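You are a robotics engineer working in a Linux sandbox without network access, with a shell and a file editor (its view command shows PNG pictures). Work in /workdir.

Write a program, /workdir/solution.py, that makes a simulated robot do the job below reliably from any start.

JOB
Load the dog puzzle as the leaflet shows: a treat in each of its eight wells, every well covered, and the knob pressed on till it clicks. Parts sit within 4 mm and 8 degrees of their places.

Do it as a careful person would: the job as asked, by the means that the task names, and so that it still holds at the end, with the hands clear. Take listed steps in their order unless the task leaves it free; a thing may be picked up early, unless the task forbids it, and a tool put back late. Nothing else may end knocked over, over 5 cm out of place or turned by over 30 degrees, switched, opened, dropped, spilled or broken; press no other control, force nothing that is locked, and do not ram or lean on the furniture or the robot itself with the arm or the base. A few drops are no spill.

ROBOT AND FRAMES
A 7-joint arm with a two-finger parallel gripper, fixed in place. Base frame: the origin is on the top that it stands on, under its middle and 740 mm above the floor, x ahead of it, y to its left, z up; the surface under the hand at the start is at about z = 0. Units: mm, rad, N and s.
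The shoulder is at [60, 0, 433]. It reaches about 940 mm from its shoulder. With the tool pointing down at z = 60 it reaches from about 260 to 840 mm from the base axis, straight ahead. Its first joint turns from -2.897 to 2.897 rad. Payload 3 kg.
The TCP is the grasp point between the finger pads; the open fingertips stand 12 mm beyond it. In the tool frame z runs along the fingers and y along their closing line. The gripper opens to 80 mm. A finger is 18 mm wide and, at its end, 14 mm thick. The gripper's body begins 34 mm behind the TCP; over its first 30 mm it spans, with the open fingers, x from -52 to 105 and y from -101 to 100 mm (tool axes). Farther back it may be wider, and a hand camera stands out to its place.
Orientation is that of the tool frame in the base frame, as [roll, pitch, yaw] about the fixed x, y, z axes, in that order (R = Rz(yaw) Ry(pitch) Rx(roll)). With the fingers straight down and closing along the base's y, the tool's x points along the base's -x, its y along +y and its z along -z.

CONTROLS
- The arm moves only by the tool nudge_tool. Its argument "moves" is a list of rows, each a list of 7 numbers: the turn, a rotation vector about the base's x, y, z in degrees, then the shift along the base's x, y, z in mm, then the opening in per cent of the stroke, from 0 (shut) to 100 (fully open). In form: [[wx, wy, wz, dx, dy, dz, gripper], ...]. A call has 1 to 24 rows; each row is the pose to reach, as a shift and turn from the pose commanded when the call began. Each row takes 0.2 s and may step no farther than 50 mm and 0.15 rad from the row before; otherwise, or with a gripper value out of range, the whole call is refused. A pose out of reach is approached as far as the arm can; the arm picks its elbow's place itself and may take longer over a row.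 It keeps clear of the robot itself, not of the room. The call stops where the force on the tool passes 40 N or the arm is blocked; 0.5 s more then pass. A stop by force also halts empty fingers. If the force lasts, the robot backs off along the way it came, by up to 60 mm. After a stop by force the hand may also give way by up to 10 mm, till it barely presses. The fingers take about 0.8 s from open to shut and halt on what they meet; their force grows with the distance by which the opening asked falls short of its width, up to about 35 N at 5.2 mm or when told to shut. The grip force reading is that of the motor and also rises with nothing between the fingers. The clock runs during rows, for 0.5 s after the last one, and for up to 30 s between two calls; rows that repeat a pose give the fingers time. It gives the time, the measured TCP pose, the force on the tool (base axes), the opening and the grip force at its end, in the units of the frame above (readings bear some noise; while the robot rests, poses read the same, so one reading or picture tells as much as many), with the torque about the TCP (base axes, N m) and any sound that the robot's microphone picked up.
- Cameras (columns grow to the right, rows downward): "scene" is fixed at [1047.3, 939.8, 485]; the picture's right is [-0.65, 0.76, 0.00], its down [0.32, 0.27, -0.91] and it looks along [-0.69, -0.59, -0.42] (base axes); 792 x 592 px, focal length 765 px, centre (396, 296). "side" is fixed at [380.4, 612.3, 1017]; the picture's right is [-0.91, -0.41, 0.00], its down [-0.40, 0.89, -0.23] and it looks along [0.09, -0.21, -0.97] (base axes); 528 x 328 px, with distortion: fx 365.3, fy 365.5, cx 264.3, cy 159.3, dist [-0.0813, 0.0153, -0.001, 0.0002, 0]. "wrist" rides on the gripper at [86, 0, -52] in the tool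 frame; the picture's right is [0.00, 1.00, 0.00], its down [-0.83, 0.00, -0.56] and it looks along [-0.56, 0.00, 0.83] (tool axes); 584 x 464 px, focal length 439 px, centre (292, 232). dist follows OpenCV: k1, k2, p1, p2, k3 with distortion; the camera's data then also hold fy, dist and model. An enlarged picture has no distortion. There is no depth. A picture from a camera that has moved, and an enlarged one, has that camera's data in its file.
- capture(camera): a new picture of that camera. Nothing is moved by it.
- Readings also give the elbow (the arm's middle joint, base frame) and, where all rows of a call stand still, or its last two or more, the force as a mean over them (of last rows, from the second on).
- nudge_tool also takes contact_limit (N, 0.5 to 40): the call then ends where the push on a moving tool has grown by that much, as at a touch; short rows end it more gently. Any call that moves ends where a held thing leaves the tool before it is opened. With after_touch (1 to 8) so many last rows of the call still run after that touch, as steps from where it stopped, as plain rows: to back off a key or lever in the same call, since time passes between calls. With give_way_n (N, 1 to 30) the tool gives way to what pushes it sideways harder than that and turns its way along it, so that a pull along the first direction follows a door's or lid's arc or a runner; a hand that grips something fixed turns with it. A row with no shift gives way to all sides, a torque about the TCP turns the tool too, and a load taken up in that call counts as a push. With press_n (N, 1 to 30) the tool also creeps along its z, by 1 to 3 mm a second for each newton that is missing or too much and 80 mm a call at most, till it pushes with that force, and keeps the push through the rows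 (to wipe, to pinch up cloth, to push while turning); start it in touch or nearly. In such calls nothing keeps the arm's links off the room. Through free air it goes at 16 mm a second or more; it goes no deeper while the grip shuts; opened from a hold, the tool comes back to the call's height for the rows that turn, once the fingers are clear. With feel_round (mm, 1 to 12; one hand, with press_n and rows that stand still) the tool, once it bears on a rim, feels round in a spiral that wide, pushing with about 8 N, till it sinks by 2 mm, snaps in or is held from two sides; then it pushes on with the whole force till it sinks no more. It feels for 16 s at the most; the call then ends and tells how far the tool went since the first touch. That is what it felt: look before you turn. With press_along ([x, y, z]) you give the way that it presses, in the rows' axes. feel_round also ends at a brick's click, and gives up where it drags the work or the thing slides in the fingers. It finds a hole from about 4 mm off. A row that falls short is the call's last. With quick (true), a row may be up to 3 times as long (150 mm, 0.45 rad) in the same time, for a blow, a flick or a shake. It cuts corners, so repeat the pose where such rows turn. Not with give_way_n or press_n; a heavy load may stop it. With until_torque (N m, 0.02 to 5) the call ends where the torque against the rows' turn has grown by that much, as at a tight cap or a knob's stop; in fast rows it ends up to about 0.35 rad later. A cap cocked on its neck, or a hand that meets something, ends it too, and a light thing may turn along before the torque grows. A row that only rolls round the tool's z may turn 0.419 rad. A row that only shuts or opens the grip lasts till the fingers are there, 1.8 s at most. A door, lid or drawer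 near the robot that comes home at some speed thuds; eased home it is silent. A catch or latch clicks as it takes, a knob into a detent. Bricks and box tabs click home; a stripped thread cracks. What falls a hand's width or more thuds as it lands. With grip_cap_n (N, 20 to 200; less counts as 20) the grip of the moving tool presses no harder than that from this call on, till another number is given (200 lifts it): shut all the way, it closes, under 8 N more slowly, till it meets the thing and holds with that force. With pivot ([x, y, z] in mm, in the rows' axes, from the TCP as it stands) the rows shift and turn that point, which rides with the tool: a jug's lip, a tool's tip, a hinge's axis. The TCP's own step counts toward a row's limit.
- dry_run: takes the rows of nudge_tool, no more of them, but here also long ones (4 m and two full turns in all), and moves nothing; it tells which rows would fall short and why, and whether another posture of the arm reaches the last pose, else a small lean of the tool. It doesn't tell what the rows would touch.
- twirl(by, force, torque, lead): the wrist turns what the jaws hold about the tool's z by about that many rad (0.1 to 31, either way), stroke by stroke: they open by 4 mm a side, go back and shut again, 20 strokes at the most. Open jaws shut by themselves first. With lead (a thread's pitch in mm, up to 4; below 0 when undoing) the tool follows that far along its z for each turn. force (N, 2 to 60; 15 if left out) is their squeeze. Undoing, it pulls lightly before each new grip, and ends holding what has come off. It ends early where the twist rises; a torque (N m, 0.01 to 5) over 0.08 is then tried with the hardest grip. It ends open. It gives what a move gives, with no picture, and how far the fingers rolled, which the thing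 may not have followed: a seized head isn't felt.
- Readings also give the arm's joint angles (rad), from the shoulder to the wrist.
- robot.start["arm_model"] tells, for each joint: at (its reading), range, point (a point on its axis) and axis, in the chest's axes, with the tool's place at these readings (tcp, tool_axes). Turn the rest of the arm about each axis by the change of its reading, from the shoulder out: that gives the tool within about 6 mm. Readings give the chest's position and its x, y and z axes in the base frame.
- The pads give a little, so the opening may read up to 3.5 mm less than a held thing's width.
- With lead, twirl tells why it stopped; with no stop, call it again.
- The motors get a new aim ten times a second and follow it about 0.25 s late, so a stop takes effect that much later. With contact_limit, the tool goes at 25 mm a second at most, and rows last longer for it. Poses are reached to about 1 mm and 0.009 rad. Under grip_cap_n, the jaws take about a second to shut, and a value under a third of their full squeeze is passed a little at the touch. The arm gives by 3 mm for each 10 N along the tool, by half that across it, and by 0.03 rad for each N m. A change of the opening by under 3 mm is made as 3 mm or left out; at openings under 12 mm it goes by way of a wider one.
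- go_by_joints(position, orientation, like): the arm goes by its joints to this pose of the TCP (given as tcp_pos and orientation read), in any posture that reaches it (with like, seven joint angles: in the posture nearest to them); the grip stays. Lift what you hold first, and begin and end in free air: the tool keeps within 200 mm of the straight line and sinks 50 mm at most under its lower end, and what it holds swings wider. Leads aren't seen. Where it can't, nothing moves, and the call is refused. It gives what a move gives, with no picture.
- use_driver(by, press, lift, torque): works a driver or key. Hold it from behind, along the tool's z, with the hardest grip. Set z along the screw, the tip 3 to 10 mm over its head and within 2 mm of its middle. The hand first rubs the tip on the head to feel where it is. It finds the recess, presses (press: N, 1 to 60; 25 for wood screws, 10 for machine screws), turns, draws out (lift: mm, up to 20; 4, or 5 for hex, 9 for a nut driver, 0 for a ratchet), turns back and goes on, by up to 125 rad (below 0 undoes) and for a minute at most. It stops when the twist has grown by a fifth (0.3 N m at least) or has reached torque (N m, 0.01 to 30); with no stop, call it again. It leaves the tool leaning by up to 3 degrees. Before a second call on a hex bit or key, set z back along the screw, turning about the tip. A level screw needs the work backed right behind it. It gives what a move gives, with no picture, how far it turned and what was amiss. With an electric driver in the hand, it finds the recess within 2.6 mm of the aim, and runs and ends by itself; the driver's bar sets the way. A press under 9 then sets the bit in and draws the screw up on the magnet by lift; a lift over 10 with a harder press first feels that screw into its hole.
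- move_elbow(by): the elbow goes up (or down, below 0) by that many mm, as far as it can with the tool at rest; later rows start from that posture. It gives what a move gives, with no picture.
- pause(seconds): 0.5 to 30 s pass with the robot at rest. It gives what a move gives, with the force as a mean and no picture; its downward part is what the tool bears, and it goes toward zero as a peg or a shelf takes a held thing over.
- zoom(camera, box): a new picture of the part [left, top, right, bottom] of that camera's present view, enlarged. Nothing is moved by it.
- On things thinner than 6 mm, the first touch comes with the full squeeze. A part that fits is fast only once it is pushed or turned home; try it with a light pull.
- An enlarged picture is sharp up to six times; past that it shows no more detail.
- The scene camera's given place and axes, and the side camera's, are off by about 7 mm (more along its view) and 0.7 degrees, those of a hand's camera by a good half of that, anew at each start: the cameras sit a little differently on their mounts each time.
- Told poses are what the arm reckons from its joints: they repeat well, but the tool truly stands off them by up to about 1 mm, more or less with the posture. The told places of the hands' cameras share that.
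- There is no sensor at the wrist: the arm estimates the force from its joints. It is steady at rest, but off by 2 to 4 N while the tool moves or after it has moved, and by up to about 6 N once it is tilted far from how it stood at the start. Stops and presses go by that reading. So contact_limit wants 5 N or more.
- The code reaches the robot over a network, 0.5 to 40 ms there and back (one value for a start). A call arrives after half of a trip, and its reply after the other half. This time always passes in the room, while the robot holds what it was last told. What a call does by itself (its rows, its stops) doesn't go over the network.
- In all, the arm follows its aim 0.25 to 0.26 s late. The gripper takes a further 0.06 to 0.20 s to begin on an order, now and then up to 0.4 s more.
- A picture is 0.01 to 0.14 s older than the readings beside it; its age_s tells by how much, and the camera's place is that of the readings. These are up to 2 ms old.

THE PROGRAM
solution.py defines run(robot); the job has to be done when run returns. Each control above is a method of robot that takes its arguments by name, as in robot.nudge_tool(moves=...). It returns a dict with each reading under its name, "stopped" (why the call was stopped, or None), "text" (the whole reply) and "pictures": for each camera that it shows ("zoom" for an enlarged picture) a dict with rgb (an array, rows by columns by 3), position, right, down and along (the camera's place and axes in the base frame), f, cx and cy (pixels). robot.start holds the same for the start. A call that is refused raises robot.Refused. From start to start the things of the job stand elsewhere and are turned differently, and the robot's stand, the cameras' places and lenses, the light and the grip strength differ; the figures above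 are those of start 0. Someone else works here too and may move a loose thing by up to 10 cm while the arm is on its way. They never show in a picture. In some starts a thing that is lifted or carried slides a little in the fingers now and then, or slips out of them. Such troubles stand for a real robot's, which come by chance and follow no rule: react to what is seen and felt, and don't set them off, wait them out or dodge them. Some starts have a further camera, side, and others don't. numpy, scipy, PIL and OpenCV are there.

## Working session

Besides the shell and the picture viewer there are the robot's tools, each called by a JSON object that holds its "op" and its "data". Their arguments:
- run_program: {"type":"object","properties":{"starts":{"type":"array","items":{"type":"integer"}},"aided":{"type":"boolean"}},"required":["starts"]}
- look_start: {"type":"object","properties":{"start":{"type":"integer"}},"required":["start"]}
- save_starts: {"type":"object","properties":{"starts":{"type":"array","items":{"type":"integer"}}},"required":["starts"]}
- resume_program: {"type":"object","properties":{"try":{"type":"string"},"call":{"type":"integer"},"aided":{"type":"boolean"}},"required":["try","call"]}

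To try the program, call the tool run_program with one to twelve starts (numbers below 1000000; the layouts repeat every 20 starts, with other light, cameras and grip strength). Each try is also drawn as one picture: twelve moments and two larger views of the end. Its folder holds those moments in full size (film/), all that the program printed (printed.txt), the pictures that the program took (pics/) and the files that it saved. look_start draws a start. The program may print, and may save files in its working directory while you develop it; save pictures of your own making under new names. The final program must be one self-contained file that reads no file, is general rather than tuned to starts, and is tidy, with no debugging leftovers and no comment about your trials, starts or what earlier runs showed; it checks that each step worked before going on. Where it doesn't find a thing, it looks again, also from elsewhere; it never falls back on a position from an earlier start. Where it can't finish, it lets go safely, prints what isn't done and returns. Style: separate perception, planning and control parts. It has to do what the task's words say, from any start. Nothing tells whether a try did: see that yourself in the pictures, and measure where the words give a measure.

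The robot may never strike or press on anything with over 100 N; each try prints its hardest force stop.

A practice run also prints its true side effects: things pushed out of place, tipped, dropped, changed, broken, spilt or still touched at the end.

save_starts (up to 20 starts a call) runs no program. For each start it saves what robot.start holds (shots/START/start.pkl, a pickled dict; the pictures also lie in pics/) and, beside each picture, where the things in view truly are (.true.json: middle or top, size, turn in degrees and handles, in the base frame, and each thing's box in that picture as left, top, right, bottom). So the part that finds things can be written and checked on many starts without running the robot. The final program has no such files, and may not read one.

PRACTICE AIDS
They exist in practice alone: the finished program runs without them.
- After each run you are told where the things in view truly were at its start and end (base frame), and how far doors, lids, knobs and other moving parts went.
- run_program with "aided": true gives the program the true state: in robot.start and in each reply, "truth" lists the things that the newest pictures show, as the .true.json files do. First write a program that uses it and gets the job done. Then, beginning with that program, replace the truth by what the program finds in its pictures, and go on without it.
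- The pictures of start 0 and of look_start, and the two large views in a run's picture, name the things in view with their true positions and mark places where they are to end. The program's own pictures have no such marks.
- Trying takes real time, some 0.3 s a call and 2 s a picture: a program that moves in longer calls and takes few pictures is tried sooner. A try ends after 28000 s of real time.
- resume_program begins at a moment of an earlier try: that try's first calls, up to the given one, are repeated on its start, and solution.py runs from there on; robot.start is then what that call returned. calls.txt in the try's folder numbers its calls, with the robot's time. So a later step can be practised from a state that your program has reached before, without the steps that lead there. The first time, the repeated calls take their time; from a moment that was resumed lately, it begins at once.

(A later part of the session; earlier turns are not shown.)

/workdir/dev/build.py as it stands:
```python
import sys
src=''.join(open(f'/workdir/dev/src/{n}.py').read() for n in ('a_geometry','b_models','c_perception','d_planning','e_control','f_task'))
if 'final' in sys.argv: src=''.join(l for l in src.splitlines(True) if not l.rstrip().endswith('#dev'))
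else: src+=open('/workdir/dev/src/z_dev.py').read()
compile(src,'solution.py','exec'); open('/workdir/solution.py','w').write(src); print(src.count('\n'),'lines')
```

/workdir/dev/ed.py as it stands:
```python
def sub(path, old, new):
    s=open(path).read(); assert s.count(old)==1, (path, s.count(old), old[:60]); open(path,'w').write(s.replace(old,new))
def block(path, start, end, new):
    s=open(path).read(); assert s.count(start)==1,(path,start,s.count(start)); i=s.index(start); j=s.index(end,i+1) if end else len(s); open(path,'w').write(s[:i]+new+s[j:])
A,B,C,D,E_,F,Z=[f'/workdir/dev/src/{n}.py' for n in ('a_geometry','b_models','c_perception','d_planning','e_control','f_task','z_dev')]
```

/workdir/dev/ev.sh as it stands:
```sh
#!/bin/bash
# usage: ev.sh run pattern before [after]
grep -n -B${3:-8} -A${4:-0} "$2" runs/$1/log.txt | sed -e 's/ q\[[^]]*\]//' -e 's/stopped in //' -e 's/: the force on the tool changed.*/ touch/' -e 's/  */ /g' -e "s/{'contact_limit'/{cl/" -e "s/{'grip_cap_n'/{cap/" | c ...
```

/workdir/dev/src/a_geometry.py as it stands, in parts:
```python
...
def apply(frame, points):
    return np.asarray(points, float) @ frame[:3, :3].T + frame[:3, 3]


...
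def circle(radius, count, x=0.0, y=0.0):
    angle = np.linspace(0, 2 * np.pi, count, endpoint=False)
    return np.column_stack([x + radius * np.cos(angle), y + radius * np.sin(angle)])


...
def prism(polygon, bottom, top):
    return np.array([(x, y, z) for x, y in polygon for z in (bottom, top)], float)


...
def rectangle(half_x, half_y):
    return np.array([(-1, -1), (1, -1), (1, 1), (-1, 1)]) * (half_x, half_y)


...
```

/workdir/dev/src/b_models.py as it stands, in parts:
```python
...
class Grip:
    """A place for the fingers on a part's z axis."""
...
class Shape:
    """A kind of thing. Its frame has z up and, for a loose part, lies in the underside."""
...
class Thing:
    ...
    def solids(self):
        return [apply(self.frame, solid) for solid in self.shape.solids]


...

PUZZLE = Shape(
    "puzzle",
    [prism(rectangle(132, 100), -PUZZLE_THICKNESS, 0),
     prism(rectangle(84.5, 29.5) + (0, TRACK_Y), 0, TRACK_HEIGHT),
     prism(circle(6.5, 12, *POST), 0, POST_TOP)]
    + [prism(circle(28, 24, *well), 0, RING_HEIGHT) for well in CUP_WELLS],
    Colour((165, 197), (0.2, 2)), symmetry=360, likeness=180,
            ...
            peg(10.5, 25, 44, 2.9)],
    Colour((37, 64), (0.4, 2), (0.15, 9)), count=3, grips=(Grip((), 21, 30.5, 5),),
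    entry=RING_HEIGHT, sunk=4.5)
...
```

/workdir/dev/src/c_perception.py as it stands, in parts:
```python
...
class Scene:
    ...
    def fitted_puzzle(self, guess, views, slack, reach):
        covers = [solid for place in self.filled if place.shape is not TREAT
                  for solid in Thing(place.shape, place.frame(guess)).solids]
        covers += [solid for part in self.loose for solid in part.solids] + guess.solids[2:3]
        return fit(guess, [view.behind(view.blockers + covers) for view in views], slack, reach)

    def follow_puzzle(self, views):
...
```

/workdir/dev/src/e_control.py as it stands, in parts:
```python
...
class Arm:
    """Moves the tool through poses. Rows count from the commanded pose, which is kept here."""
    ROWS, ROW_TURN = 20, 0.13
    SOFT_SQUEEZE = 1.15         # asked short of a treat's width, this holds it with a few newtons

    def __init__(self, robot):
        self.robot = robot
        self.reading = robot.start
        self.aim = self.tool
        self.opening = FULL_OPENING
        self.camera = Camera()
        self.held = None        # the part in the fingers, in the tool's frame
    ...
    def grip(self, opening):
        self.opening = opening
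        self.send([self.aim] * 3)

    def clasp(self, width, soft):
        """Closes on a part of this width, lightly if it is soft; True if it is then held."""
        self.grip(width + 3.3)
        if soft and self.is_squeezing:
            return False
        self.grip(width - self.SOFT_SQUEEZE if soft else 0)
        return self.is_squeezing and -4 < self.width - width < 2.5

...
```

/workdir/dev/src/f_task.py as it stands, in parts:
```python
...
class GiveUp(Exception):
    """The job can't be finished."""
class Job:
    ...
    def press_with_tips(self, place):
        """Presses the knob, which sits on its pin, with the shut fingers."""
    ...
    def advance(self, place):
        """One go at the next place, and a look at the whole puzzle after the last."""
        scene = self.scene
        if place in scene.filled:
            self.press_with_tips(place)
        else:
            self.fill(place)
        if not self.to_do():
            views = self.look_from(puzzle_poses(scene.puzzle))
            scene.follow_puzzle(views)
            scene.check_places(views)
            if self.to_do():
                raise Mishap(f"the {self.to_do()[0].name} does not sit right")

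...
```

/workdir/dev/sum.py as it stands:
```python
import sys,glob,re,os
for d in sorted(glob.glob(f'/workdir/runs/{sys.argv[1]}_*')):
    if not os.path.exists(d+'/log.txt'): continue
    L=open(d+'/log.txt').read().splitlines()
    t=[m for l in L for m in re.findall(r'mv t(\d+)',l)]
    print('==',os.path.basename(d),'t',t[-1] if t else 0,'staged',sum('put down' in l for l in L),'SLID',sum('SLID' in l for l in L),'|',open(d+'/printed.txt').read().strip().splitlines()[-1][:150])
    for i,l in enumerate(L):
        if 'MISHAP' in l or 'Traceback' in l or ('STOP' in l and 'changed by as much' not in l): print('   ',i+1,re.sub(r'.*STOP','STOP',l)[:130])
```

View /workdir/dev/img/p.png

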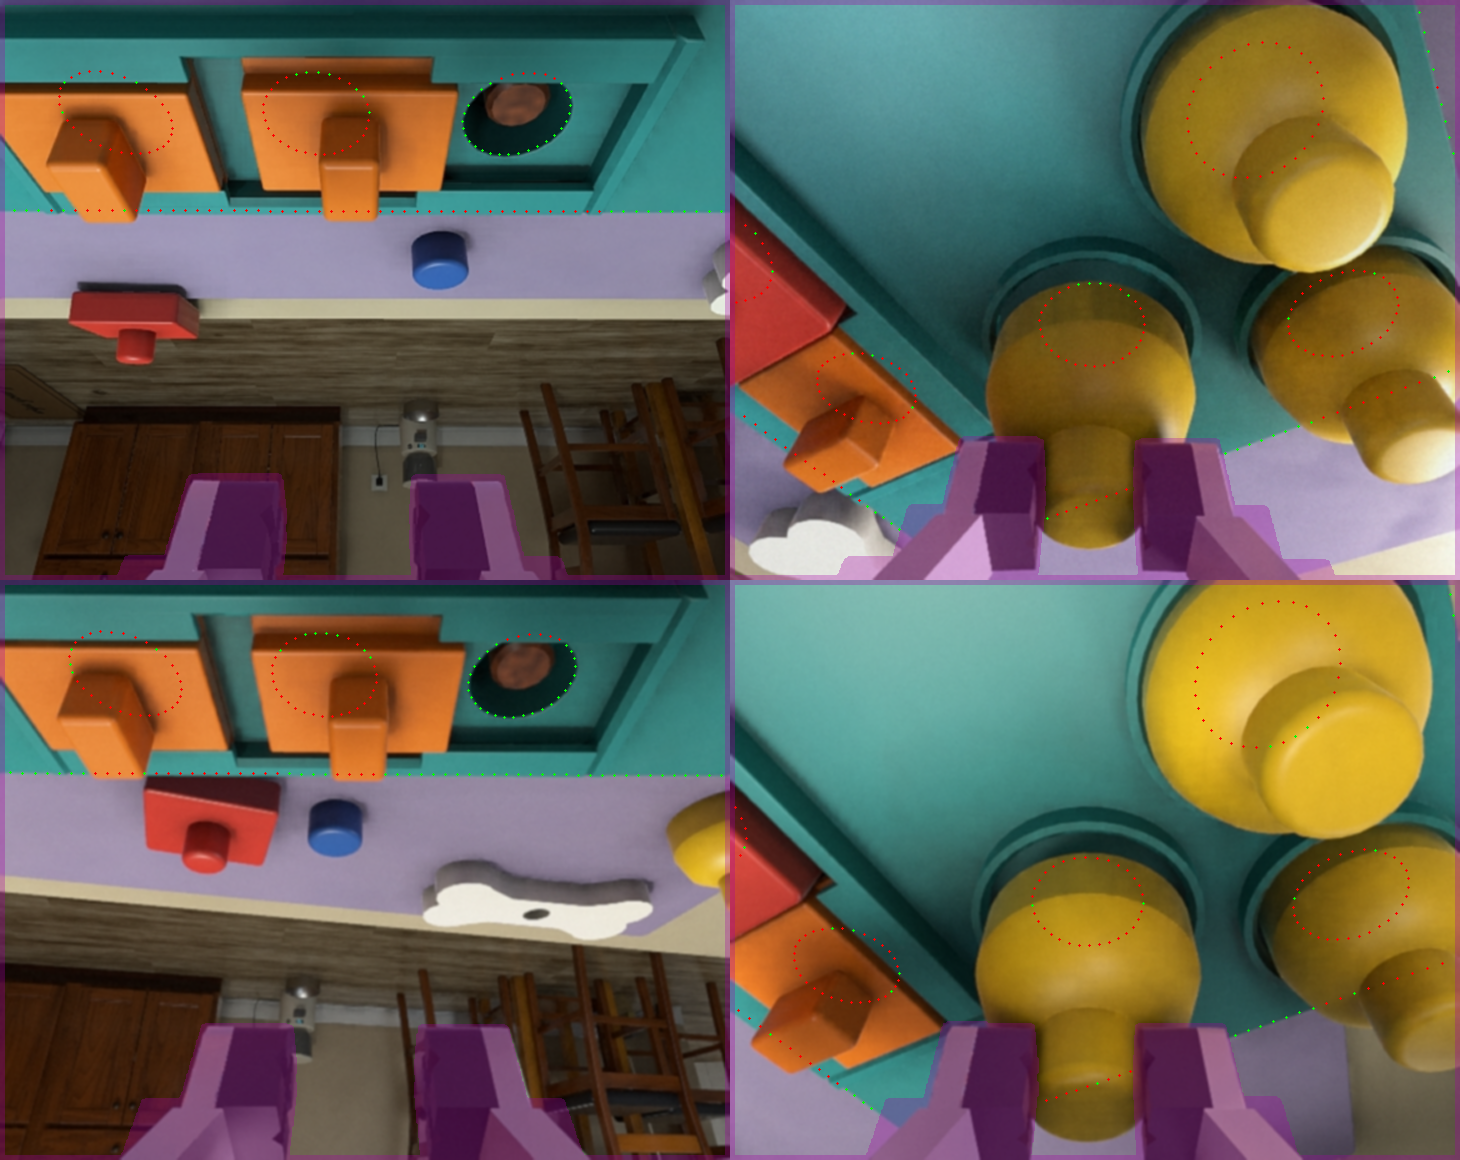

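```bash
cd /workdir && cat > /tmp/e4.py <<'EOF'
exec(open('/workdir/dev/ed.py').read())
sub(B,'''PUZZLE = Shape(
''','''RAILS_AND_POST = [prism(rectangle(84.5, 6) + (0, TRACK_Y - 23.5), 0, TRACK_HEIGHT),
                  prism(rectangle(84.5, 6) + (0, TRACK_Y + 23.5), 0, TRACK_HEIGHT),
                  prism(circle(6.5, 12, *POST), 0, POST_TOP)]
PUZZLE = Shape(
''')
sub(B,'''     prism(rectangle(84.5, 29.5) + (0, TRACK_Y), 0, TRACK_HEIGHT),
     prism(circle(6.5, 12, *POST), 0, POST_TOP)]
''','''     prism(rectangle(84.5, 29.5) + (0, TRACK_Y), 0, TRACK_HEIGHT), *RAILS_AND_POST]
''')
sub(C,'''for solid in part.solids] + guess.solids[2:3]
''','''for solid in part.solids]
        covers += [apply(guess.frame, solid) for solid in RAILS_AND_POST]
''')
EOF
python3 /tmp/e4.py; python3 dev/t_puz.py
```

```text
0 0 68 err [0.3, 0.56, 0.69] score [0.75, 0.9, 0.94]
1 3 91 err [0.31, 0.86, 2.97] score [0.42, 0.76, 0.92]
4 6 73 err [0.41, 0.7, 1.02] score [0.67, 0.88, 0.92]
7 8 53 err [0.34, 0.75, 0.95] score [0.82, 0.86, 0.91]
[(np.float64(3.0), 0.43, 2, '018_start49', 70), (np.float64(2.9), 0.42, 2, '018_start57', 62), (np.float64(1.3), 0.76, 1, '018_start49', 69), (np.float64(1.1), 0.79, 1, '018_start57', 61), (np.float64(1.0), 0.95, 4, '018_start58', 114)]
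```

```bash
cd /workdir && ls runs/018_start49 | head -30; cat dev/stats.py | head -40
```

```text
calls.txt
film
film.png
log.pkl
log.txt
pics
printed.txt
scene1.pkl
scene1.png
scene2.pkl
scene2.png
solution.py
exec(open('dev/src/a_geometry.py').read()+open('dev/src/b_models.py').read())
import pickle,json,sys
N={'meaty dog treat':TREAT,'sliding cover':SLIDER,'stop block':BLOCK,'hiding cup':CUP,'swivel bone':BONE}
def hsv(rgb): return cv2.cvtColor(rgb.astype(np.float32),cv2.COLOR_RGB2HSV)
def proj(c,P):
    q=(P-c['position'])@np.array([c['right'],c['down'],c['along']]).T
    return q[:,:2]/q[:,2:]*c['f']+[c['cx']-.5,c['cy']-.5]
D={}
for s in range(20,30):
    L=pickle.load(open(f'runs/007_start{s}/log.pkl','rb')); tr=json.load(open(f'runs/007_start{s}/truth.json'))
    px=[]
    for l in L:
        h=hsv(l['pic']['rgb']); m=(h[...,0]>222)&(h[...,0]<305)&(h[...,1]>.09)&(h[...,2]>60)&(h[...,2]<250); px.append(l['pic']['rgb'][m])
    print(s,[np.round(np.median(p/p.mean(1,keepdims=True),0),2).tolist() for p in px[::4]],end=' ')
    px=np.vstack(px); m=np.median(px/px.mean(1,keepdims=True),0); g=MAT_BALANCE/m; v=np.median(px.mean(1)); print(m.round(3),v)
    for l in L:
        h=hsv(cv2.GaussianBlur(l['pic']['rgb'].astype(np.float32),(0,0),.7)*g/v)
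        D.setdefault('knob',[]).append(h[:350][(h[:350,:,0]>200)&(h[:350,:,0]<240)&(h[:350,:,1]>.3)&(h[:350,:,2]>.5)])
        for t in tr:
            if t['name'] not in N: 
                F=shift(*t['centre'])@turn('z',t['yaw'])
                for nm,P in (('puzzle',corners((-120,120),(-90,90),(0,))),):
                    m=np.zeros(h.shape[:2],np.uint8); cv2.fillConvexPoly(m,cv2.convexHull(proj(l['pic'],apply(F,P)).round().astype(np.int32)),1); m[350:]=0
                    D.setdefault(nm,[]).append(h[m>0][::20])
                continue
            sh=N[t['name']]
            if t['tilt']: continue
            F=shift(*t['centre'])@turn('z',t['yaw'])@shift(*-sh.middle)
            m=np.zeros(h.shape[:2],np.uint8)
            for so in sh.solids: cv2.fillConvexPoly(m,cv2.convexHull(proj(l['pic'],apply(F,so)).round().astype(np.int32)),1)
            if m[350:].any(): continue
            D.setdefault(sh.name,[]).append(h[cv2.erode(m,np.ones((7,7)))>0])
            if sh is TREAT:
                ring=(cv2.dilate(m,np.ones((21,21)))>0)&~(cv2.dilate(m,np.ones((9,9)))>0)
                p=np.array(t['centre']); D.setdefault('bg_mat' if p[2]>12 else 'bg_table',[]).append(h[ring])
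S=np.zeros((400,1440,3),np.uint8)
col={'treat':(40,70,160),'slider':(0,150,255),'stop block':(0,0,255),'cup':(0,255,255),'bone':(255,255,255),'knob':(255,60,0),'puzzle':(180,180,0),'bg_mat':(255,120,200),'bg_table':(0,255,0)}
for k,v in D.items():
    v=np.vstack(v); hh=(v[:,0]+40)%360-40
    print(k,len(v),'H',np.percentile(hh,[1,5,25,50,75,95,99]).round(0),'S',np.percentile(v[:,1],[1,5,25,50,75,95,99]).round(2),'V',np.percentile(v[:,2],[1,5,50,95,99]).round(2))
```

```bash
cd /workdir && python3 dev/build.py
```

```text
1892 lines
```

{"op": "run_program", "data": {"starts": [53,55,56,59,58,54]}}

```text
start 53: the program ran to its end; ended at 566 s after 499 calls; force stops 0; side effects: none; picture: runs/021_start53/film.png
truly, at the start (base frame, mm): dog puzzle base middle [410.0, 355.0, 34.0], turned -180.0 degrees; meaty dog treat middle [722.0, 445.0, 8.0], turned 79.0 degrees; meaty dog treat middle [598.0, 267.0, 16.0], turned -52.0 degrees; meaty dog treat middle [515.0, 192.0, 8.0], turned -50.0 degrees; meaty dog treat middle [695.0, 184.0, 8.0], turned 13.0 degrees; meaty dog treat middle [668.0, 363.0, 16.0], turned 109.0 degrees; meaty dog treat middle [652.0, 460.0, 16.0], turned 176.0 degrees; meaty dog treat middle [694.0, 400.0, 8.0], turned -91.0 degrees; meaty dog treat middle [588.0, 228.0, 16.0], turned 13.0 degrees; sliding cover middle [612.0, 539.0, 22.0], turned 6.0 degrees; sliding cover middle [528.0, 521.0, 22.0], turned 166.0 degrees; stop block middle [447.0, 543.0, 24.0], turned 76.0 degrees; hiding cup middle [177.0, 268.0, 30.0], turned 15.0 degrees; hiding cup middle [200.0, 350.0, 30.0], turned 180.0 degrees; hiding cup middle [232.0, 433.0, 30.0], turned 36.0 degrees; swivel bone middle [250.0, 515.0, 15.0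], turned 180.0 degrees
truly, at the end (base frame, mm): dog puzzle base middle [410.0, 355.0, 34.0], turned -180.0 degrees; meaty dog treat middle [311.0, 289.0, 22.0], turned 92.0 degrees; meaty dog treat middle [410.0, 416.0, 22.0], turned -23.0 degrees; meaty dog treat middle [374.0, 289.0, 22.0], turned 7.0 degrees; meaty dog treat middle [437.0, 315.0, 22.0], turned 41.0 degrees; meaty dog treat middle [357.0, 415.0, 22.0], turned 130.0 degrees; meaty dog treat middle [512.0, 315.0, 22.0], turned 177.0 degrees; meaty dog treat middle [343.0, 347.0, 22.0], turned 176.0 degrees; meaty dog treat middle [463.0, 415.0, 22.0], turned 42.0 degrees; sliding cover middle [357.0, 415.0, 48.0], turned 0.0 degrees; sliding cover middle [463.0, 415.0, 48.0], turned -180.0 degrees; stop block middle [411.0, 415.0, 50.0], turned 0.0 degrees; hiding cup middle [375.0, 290.0, 56.0], turned -1.0 degrees; hiding cup middle [344.0, 348.0, 56.0], turned 168.0 degrees; hiding cup middle [314.0, 289.0, 56.0], turned 20.0 degrees; swivel bone middle [475.0, 316.0, 41.0], turned -180.0 degrees
The puzzle is loaded.

start 55: the program ran to its end; ended at 597 s after 512 calls; force stops 1, the hardest at 40 N; side effects: none; picture: runs/021_start55/film.png
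truly, at the start (base frame, mm): dog puzzle base middle [470.0, -110.0, 34.0], turned 135.0 degrees; meaty dog treat middle [571.0, -293.0, 16.0], turned -156.0 degrees; meaty dog treat middle [642.0, -354.0, 8.0], turned -130.0 degrees; meaty dog treat middle [619.0, -253.0, 16.0], turned 57.0 degrees; meaty dog treat middle [597.0, -383.0, 8.0], turned 47.0 degrees; meaty dog treat middle [805.0, -204.0, 8.0], turned -73.0 degrees; meaty dog treat middle [421.0, -237.0, 16.0], turned -20.0 degrees; meaty dog treat middle [671.0, -264.0, 16.0], turned 140.0 degrees; meaty dog treat middle [555.0, -260.0, 16.0], turned -17.0 degrees; sliding cover middle [701.0, -150.0, 22.0], turned -176.0 degrees; sliding cover middle [687.0, -318.0, 14.0], turned -44.0 degrees; stop block middle [645.0, -17.0, 24.0], turned 178.0 degrees; hiding cup middle [262.0, -21.0, 30.0], turned 135.0 degrees; hiding cup middle [318.0, 35.0, 30.0], turned 135.0 degrees; hiding cup middle [375.0, 73.0, 30.0], turned -51.0 degrees; swivel bone middle [470.0, 117.0, 15.0], turned 135.0 degrees
truly, at the end (base frame, mm): dog puzzle base middle [470.0, -110.0, 34.0], turned 135.0 degrees; meaty dog treat middle [476.0, -30.0, 22.0], turned -130.0 degrees; meaty dog treat middle [514.0, -209.0, 22.0], turned -127.0 degrees; meaty dog treat middle [355.0, -88.0, 22.0], turned 67.0 degrees; meaty dog treat middle [418.0, -69.0, 22.0], turned 63.0 degrees; meaty dog treat middle [549.0, -104.0, 22.0], turned -64.0 degrees; meaty dog treat middle [461.0, -157.0, 22.0], turned 24.0 degrees; meaty dog treat middle [513.0, -67.0, 22.0], turned 158.0 degrees; meaty dog treat middle [399.0, -131.0, 22.0], turned -3.0 degrees; sliding cover middle [550.0, -105.0, 48.0], turned 135.0 degrees; sliding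 cover middle [476.0, -30.0, 48.0], turned -45.0 degrees; stop block middle [512.0, -67.0, 50.0], turned 135.0 degrees; hiding cup middle [418.0, -68.0, 56.0], turned 129.0 degrees; hiding cup middle [356.0, -88.0, 56.0], turned 105.0 degrees; hiding cup middle [399.0, -130.0, 56.0], turned -78.0 degrees; swivel bone middle [488.0, -184.0, 41.0], turned 135.0 degrees
The puzzle is loaded.

start 56: the program ran to its end; ended at 525 s after 469 calls; force stops 0; side effects: none; picture: runs/021_start56/film.png
truly, at the start (base frame, mm): dog puzzle base middle [460.0, 305.0, 34.0], turned -180.0 degrees; meaty dog treat middle [635.0, 135.0, 8.0], turned -157.0 degrees; meaty dog treat middle [696.0, 248.0, 16.0], turned -80.0 degrees; meaty dog treat middle [758.0, 435.0, 8.0], turned 171.0 degrees; meaty dog treat middle [642.0, 266.0, 16.0], turned 112.0 degrees; meaty dog treat middle [770.0, 299.0, 8.0], turned -168.0 degrees; meaty dog treat middle [585.0, 137.0, 8.0], turned 125.0 degrees; meaty dog treat middle [616.0, 187.0, 16.0], turned 38.0 degrees; meaty dog treat middle [674.0, 337.0, 16.0], turned -46.0 degrees; sliding cover middle [723.0, 383.0, 22.0], turned -89.0 degrees; sliding cover middle [634.0, 390.0, 22.0], turned 81.0 degrees; stop block middle [500.0, 462.0, 24.0], turned -180.0 degrees; hiding cup middle [250.0, 220.0, 30.0], turned -180.0 degrees; hiding cup middle [283.0, 302.0, 30.0], turned 152.0 degrees; hiding cup middle [250.0, 380.0, 30.0], turned -180.0 degrees; swivel bone middle [324.0, 488.0, 15.0], turned -118.0 degrees
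truly, at the end (base frame, mm): dog puzzle base middle [460.0, 305.0, 34.0], turned -180.0 degrees; meaty dog treat middle [407.0, 364.0, 22.0], turned -154.0 degrees; meaty dog treat middle [561.0, 265.0, 22.0], turned -74.0 degrees; meaty dog treat middle [393.0, 296.0, 22.0], turned 173.0 degrees; meaty dog treat middle [461.0, 365.0, 22.0], turned 129.0 degrees; meaty dog treat middle [363.0, 238.0, 22.0], turned -139.0 degrees; meaty dog treat middle [423.0, 239.0, 22.0], turned 171.0 degrees; meaty dog treat middle [487.0, 265.0, 22.0], turned 56.0 degrees; meaty dog treat middle [513.0, 365.0, 22.0], turned -32.0 degrees; sliding cover middle [407.0, 365.0, 48.0], turned 0.0 degrees; sliding cover middle [513.0, 365.0, 48.0], turned -180.0 degrees; stop block middle [460.0, 365.0, 50.0], turned 180.0 degrees; hiding cup middle [425.0, 240.0, 56.0], turned 164.0 degrees; hiding cup middle [394.0, 297.0, 56.0], turned 136.0 degrees; hiding cup middle [363.0, 239.0, 56.0], turned 148.0 degrees; swivel bone middle [525.0, 265.0, 41.0], turned 180.0 degrees
The puzzle is loaded.

start 59: the program ran to its end; ended at 590 s after 521 calls; force stops 0; side effects: none; picture: runs/021_start59/film.png
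truly, at the start (base frame, mm): dog puzzle base middle [460.0, 305.0, 34.0], turned -180.0 degrees; meaty dog treat middle [602.0, 144.0, 8.0], turned 15.0 degrees; meaty dog treat middle [714.0, 370.0, 16.0], turned 116.0 degrees; meaty dog treat middle [774.0, 374.0, 8.0], turned -52.0 degrees; meaty dog treat middle [639.0, 453.0, 16.0], turned -21.0 degrees; meaty dog treat middle [758.0, 270.0, 8.0], turned -40.0 degrees; meaty dog treat middle [665.0, 176.0, 16.0], turned -28.0 degrees; meaty dog treat middle [806.0, 160.0, 8.0], turned -10.0 degrees; meaty dog treat middle [543.0, 137.0, 8.0], turned 160.0 degrees; sliding cover middle [740.0, 433.0, 18.0], turned -92.0 degrees; sliding cover middle [634.0, 377.0, 22.0], turned -6.0 degrees; stop block middle [553.0, 504.0, 24.0], turned -86.0 degrees; hiding cup middle [235.0, 194.0, 30.0], turned 17.0 degrees; hiding cup middle [269.0, 289.0, 30.0], turned -20.0 degrees; hiding cup middle [283.0, 373.0, 30.0], turned -177.0 degrees; swivel bone middle [235.0, 477.0, 15.0], turned 55.0 degrees
truly, at the end (base frame, mm): dog puzzle base middle [460.0, 305.0, 34.0], turned -180.0 degrees; meaty dog treat middle [488.0, 266.0, 22.0], turned 28.0 degrees; meaty dog treat middle [423.0, 239.0, 22.0], turned 115.0 degrees; meaty dog treat middle [393.0, 297.0, 22.0], turned -5.0 degrees; meaty dog treat middle [459.0, 365.0, 22.0], turned -22.0 degrees; meaty dog treat middle [513.0, 365.0, 22.0], turned -25.0 degrees; meaty dog treat middle [407.0, 365.0, 22.0], turned 0.0 degrees; meaty dog treat middle [363.0, 239.0, 22.0], turned 22.0 degrees; meaty dog treat middle [561.0, 265.0, 22.0], turned -174.0 degrees; sliding cover middle [407.0, 365.0, 48.0], turned -180.0 degrees; sliding cover middle [513.0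, 366.0, 48.0], turned 0.0 degrees; stop block middle [460.0, 366.0, 50.0], turned 180.0 degrees; hiding cup middle [424.0, 239.0, 56.0], turned 5.0 degrees; hiding cup middle [363.0, 239.0, 56.0], turned -33.0 degrees; hiding cup middle [394.0, 298.0, 56.0], turned 168.0 degrees; swivel bone middle [525.0, 266.0, 41.0], turned 0.0 degrees
Looking again: the stop block slipped out.
The puzzle is loaded.

start 58: the program ran to its end; ended at 608 s after 538 calls; force stops 0; side effects: none; picture: runs/021_start58/film.png
truly, at the start (base frame, mm): dog puzzle base middle [460.0, 305.0, 34.0], turned -180.0 degrees; meaty dog treat middle [551.0, 154.0, 8.0], turned 0.0 degrees; meaty dog treat middle [763.0, 343.0, 8.0], turned -8.0 degrees; meaty dog treat middle [697.0, 172.0, 16.0], turned 27.0 degrees; meaty dog treat middle [790.0, 383.0, 8.0], turned 84.0 degrees; meaty dog treat middle [758.0, 188.0, 8.0], turned 49.0 degrees; meaty dog treat middle [693.0, 282.0, 16.0], turned -59.0 degrees; meaty dog treat middle [643.0, 263.0, 16.0], turned -67.0 degrees; meaty dog treat middle [740.0, 404.0, 8.0], turned 92.0 degrees; sliding cover middle [708.0, 461.0, 22.0], turned 127.0 degrees; sliding cover middle [590.0, 458.0, 22.0], turned -180.0 degrees; stop block middle [500.0, 462.0, 24.0], turned -180.0 degrees; hiding cup middle [272.0, 215.0, 30.0], turned 174.0 degrees; hiding cup middle [285.0, 310.0, 30.0], turned 9.0 degrees; hiding cup middle [260.0, 387.0, 30.0], turned 67.0 degrees; swivel bone middle [312.0, 482.0, 15.0], turned -17.0 degrees
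truly, at the end (base frame, mm): dog puzzle base middle [460.0, 305.0, 34.0], turned -180.0 degrees; meaty dog treat middle [406.0, 364.0, 22.0], turned 35.0 degrees; meaty dog treat middle [486.0, 265.0, 22.0], turned 39.0 degrees; meaty dog treat middle [421.0, 239.0, 22.0], turned 81.0 degrees; meaty dog treat middle [561.0, 265.0, 22.0], turned 44.0 degrees; meaty dog treat middle [512.0, 364.0, 22.0], turned -47.0 degrees; meaty dog treat middle [459.0, 364.0, 22.0], turned -55.0 degrees; meaty dog treat middle [363.0, 239.0, 22.0], turned 174.0 degrees; sliding cover middle [407.0, 366.0, 48.0], turned 180.0 degrees; sliding cover middle [513.0, 366.0, 48.0], turned 179.0 degrees; stop block middle [461.0, 365.0, 50.0], turned -180.0 degrees; hiding cup middle [425.0, 240.0, 56.0], turned 157.0 degrees; hiding cup middle [393.0, 298.0, 56.0], turned -9.0 degrees; hiding cup middle [364.0, 239.0, 56.0], turned 49.0 degrees; swivel bone middle [525.0, 265.0, 41.0], turned 0.0 degrees; post knob middle [524.0, 265.0, 58.0], turned 160.0 degrees
The puzzle is loaded.

start 54: the program ran to its end; ended at 571 s after 509 calls; force stops 0; side effects: none; picture: runs/021_start54/film.png
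truly, at the start (base frame, mm): dog puzzle base middle [410.0, 355.0, 34.0], turned -180.0 degrees; meaty dog treat middle [657.0, 292.0, 16.0], turned 96.0 degrees; meaty dog treat middle [584.0, 457.0, 16.0], turned 2.0 degrees; meaty dog treat middle [515.0, 228.0, 16.0], turned 51.0 degrees; meaty dog treat middle [695.0, 417.0, 8.0], turned -87.0 degrees; meaty dog treat middle [663.0, 324.0, 16.0], turned -85.0 degrees; meaty dog treat middle [722.0, 495.0, 8.0], turned -60.0 degrees; meaty dog treat middle [650.0, 211.0, 8.0], turned -130.0 degrees; meaty dog treat middle [708.0, 297.0, 8.0], turned -157.0 degrees; sliding cover middle [583.0, 228.0, 22.0], turned -86.0 degrees; sliding cover middle [629.0, 534.0, 22.0], turned 19.0 degrees; stop block middle [456.0, 555.0, 24.0], turned 80.0 degrees; hiding cup middle [200.0, 270.0, 30.0], turned -180.0 degrees; hiding cup middle [200.0, 350.0, 30.0], turned -180.0 degrees; hiding cup middle [200.0, 430.0, 30.0], turned -180.0 degrees; swivel bone middle [250.0, 515.0, 15.0], turned -180.0 degrees
truly, at the end (base frame, mm): dog puzzle base middle [410.0, 355.0, 34.0], turned -180.0 degrees; meaty dog treat middle [438.0, 315.0, 22.0], turned 66.0 degrees; meaty dog treat middle [409.0, 415.0, 22.0], turned 13.0 degrees; meaty dog treat middle [357.0, 415.0, 22.0], turned 125.0 degrees; meaty dog treat middle [344.0, 347.0, 22.0], turned 69.0 degrees; meaty dog treat middle [463.0, 415.0, 22.0], turned -74.0 degrees; meaty dog treat middle [374.0, 289.0, 22.0], turned -50.0 degrees; meaty dog treat middle [313.0, 288.0, 22.0], turned -165.0 degrees; meaty dog treat middle [511.0, 316.0, 22.0], turned -142.0 degrees; sliding cover middle [357.0, 416.0, 48.0], turned 0.0 degrees; sliding cover middle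 [463.0, 415.0, 48.0], turned 0.0 degrees; stop block middle [409.0, 415.0, 50.0], turned 0.0 degrees; hiding cup middle [313.0, 290.0, 56.0], turned 163.0 degrees; hiding cup middle [374.0, 290.0, 56.0], turned 147.0 degrees; hiding cup middle [344.0, 348.0, 56.0], turned 166.0 degrees; swivel bone middle [474.0, 316.0, 41.0], turned -180.0 degrees
The puzzle is loaded.
```

```bash
cd /workdir && cp -r dev/src dev/src_v3 && python3 dev/sum.py 021; W=190 dev/ev.sh 021_start55 'passe\|40 N\|STOP stopped.*force on the tool [^c]' 10 6 | head -40; grep -c snap runs/021_*/log.txt
```

```text
== 021_start53 t 566 staged 1 SLID 0 | The puzzle is loaded.
== 021_start54 t 571 staged 1 SLID 0 | The puzzle is loaded.
== 021_start55 t 597 staged 1 SLID 0 | The puzzle is loaded.
    557 STOP stopped in row 3: the force on the tool passed its limit at 40 N (the readings are from after the stop); the c
== 021_start56 t 525 staged 0 SLID 0 | The puzzle is loaded.
== 021_start58 t 608 staged 3 SLID 1 | The puzzle is loaded.
== 021_start59 t 590 staged 0 SLID 0 | The puzzle is loaded.
    420 STOP stopped in row 4: the held thing left the tool; the commanded pose is now the measured one
    421 MISHAP the stop block slipped out
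547- view 88 (real 533)
548-part cup [261.3 -21.1 29.8] h3.0 t0.0 sc 0.82 d[-0.3 0.3 -0.8] r[-1.3 -1.6 6.2] [0.82] [0.81]
549-plan cup 3 [261. -21. 30.] cost 4.1/6.9 [ -6. 203. 51. 6. -2. 20.] [-11. 365. 77. 8. -3. 20.] 39
550- mv t504 [262.3 -21.1 75.1] e[ 0.3 -0. -0.3] 0.3 F[-0.7, -1.4, -0.5] w39.3/0.0 
551- view 89 (real 535)
552-part cup [261.3 -21. 29.7] h5.6 t0.2 sc 0.82 d[ 0.1 0. -0. ] r[0. 0.2 2.5] [0.82] [0.83]
553-plan cup 3 [261. -21. 30.] cost 4.1/6.8 [ -6. 203. 51. 6. -2. 20.] [-11. 365. 77. 5. -2. 20.] 39
554- mv t505 [262.4 -21.1 75. ] e[ 0.1 -0. -0.1] 0.2 F[-1.0, -1.4, -0.5] w39.3/0.0 
555- mv t507 [262.4 -21. 51. ] e[-0.1 -0.1 0.1] 0.3 F[-0.9, -1.6, -0.1] w39.3/0.1 {cl: 8} 
556- mv t509 [262.4 -21. 51. ] e[-0.1 -0.1 0.1] 0.3 F[-1.1, -1.5, -0.5] w24.3/0.0 
557: mv t510 [262.4 -21. 51. ] e[-0.3 0. 0.7] 0.2 F[-0.3, -1.1, 1.0] w19.2/41.2 STOP row 3: the force on the tool passed its limit at 40 N (the readings are from after the stop); the c
558- mv t512 [273.7 -22.2 135.7] e[-0.2 -0.1 -0.4] 0.1 F[0.6, -1.1, -0.4] w19.2/41.5 
559- mv t515 [418. -68.6 137.3] e[ 0.4 -0.1 -0. ] 0.3 F[1.1, -1.5, -1.0] w19.2/41.0 
560- view 90 (real 549)
561-held cup [-5.9 0. 21. ] h174.3 t160.2 sc 0.90 d[0.9 0. 0.1] r[-0. 0.1 -0. ] 0.9 0.9 
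562-puzzle puzzle [ 469.9 -109.5 33. ] h134.9 t0.2 sc 0.94 d[ 0.2 0.5 -0.2] r[ 0. -0. 0.1]
563- mv t516 [419. -68.3 89.5] e[-0.2 0.1 -0.5] 0.1 F[0.7, -0.9, -1.0] w19.2/41.0 
runs/021_start53/log.txt:1
runs/021_start54/log.txt:1
runs/021_start55/log.txt:1
runs/021_start56/log.txt:1
runs/021_start58/log.txt:1
runs/021_start59/log.txt:1
```

```bash
cd /workdir && grep -l "slipped out" runs/*/log.txt; for r in $(grep -l "slipped out" runs/*/log.txt | cut -d/ -f2); do echo "== $r"; W=130 dev/ev.sh $r 'slipped out' 3 | grep -v "^--" | head -8; done 2>/dev/null | head -70; W=170 dev/ev.sh 021_start58 SLID 1 1
```

```text
runs/013_start46/log.txt
runs/017_start51/log.txt
runs/021_start59/log.txt
== 013_start46
436- mv t397 [480. 365.5 37.2] e[-0.3 0.3 -0.3] 0.3 F[-0.8, -0.9, -1.2] w16.6 {cap: 200} 
437- mv t399 [480. 365.5 109.2] e[0.1 0. 0.1] 0.3 F[-1.0, -0.7, -1.3] w16.6 
438- mv t400 [522.2 121.4 122.7] e[-13.7 160.5 -13.4] 35.0 F[-0.3, -1.1, -2.3] w0.0 STOP row 5: the held thing left the tool; the 
439:MISHAP the stop block slipped out
== 017_start51
455- mv t411 [423. 473.2 36.1] e[-0.3 0.2 0.1] 0.3 F[-0.4, 1.1, 2.4] w21.6/0.0 {cap: 200} 
456- mv t413 [423. 473.2 36.1] e[-0.3 0.2 0.1] 0.3 F[-0.6, 1.1, 2.8] w16.5/15.7 {cap: 200} 
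457- mv t414 [423. 473.2 54.1] e[0.4 0.6 0.2] 0.3 F[-0.9, 0.8, 0.8] w10.8/0.1 STOP row 2: the held thing left the tool; the comman
458:MISHAP the stop block slipped out
== 021_start59
418- mv t366 [552.6 505.5 38.1] e[ 0.1 0.3 -0. ] 0.3 F[-0.2, 0.3, -0.5] w16.4/35.0 
419- mv t368 [552.6 505.5 110.1] e[-0.1 0.4 -0. ] 0.3 F[-0.3, 0.4, -1.4] w16.4/35.3 
420- mv t369 [459.2 365.7 124.6] e[ 70.7 102.1 -14. ] 63.8 F[-0.4, 1.7, -0.6] w0.0/25.1 STOP row 4: the held thing left the tool; 
421:MISHAP the stop block slipped out
255- view 42 (real 253)
256:held treat [-4.1 -0. 11.1] h-0.1 t53.4 sc 0.81 d[-0.9 -0. 2.5] r[-0. 16.7 0. ] 0.67 0.81 SLID
257- mv t234 [222.9 445.7 36.3] e[0.1 0.2 0. ] 0.3 F[-0.1, 1.1, 1.0] w16.4/3.4 
```

```bash
cd /workdir && cat > /tmp/e5.py <<'EOF'
exec(open('/workdir/dev/ed.py').read())
sub(B,'Grip((), 21, 30.5, 5)','Grip((), 21, 32, 3.5)')
sub(E_,'''        self.grip(width - self.SOFT_SQUEEZE if soft else 0)
''','''        self.grip(width - self.LIGHT_SQUEEZE)
        if not soft:
            self.grip(0)
''')
sub(E_,'''SOFT_SQUEEZE = 1.15         # asked short of a treat's width, this holds it with a few newtons''','''LIGHT_SQUEEZE = 1.15        # asked this much short of a part's width, the jaws press lightly''')
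sub(F,'''        if place in scene.filled:
            self.press_with_tips(place)
''','''        if place.shape is BONE and self.clicked:
            raise GiveUp("the bone does not sit right, and the knob locks it")
        if place in scene.filled:
            self.press_with_tips(place)
''')
EOF
python3 /tmp/e5.py; python3 dev/build.py
```

```text
1896 lines
```

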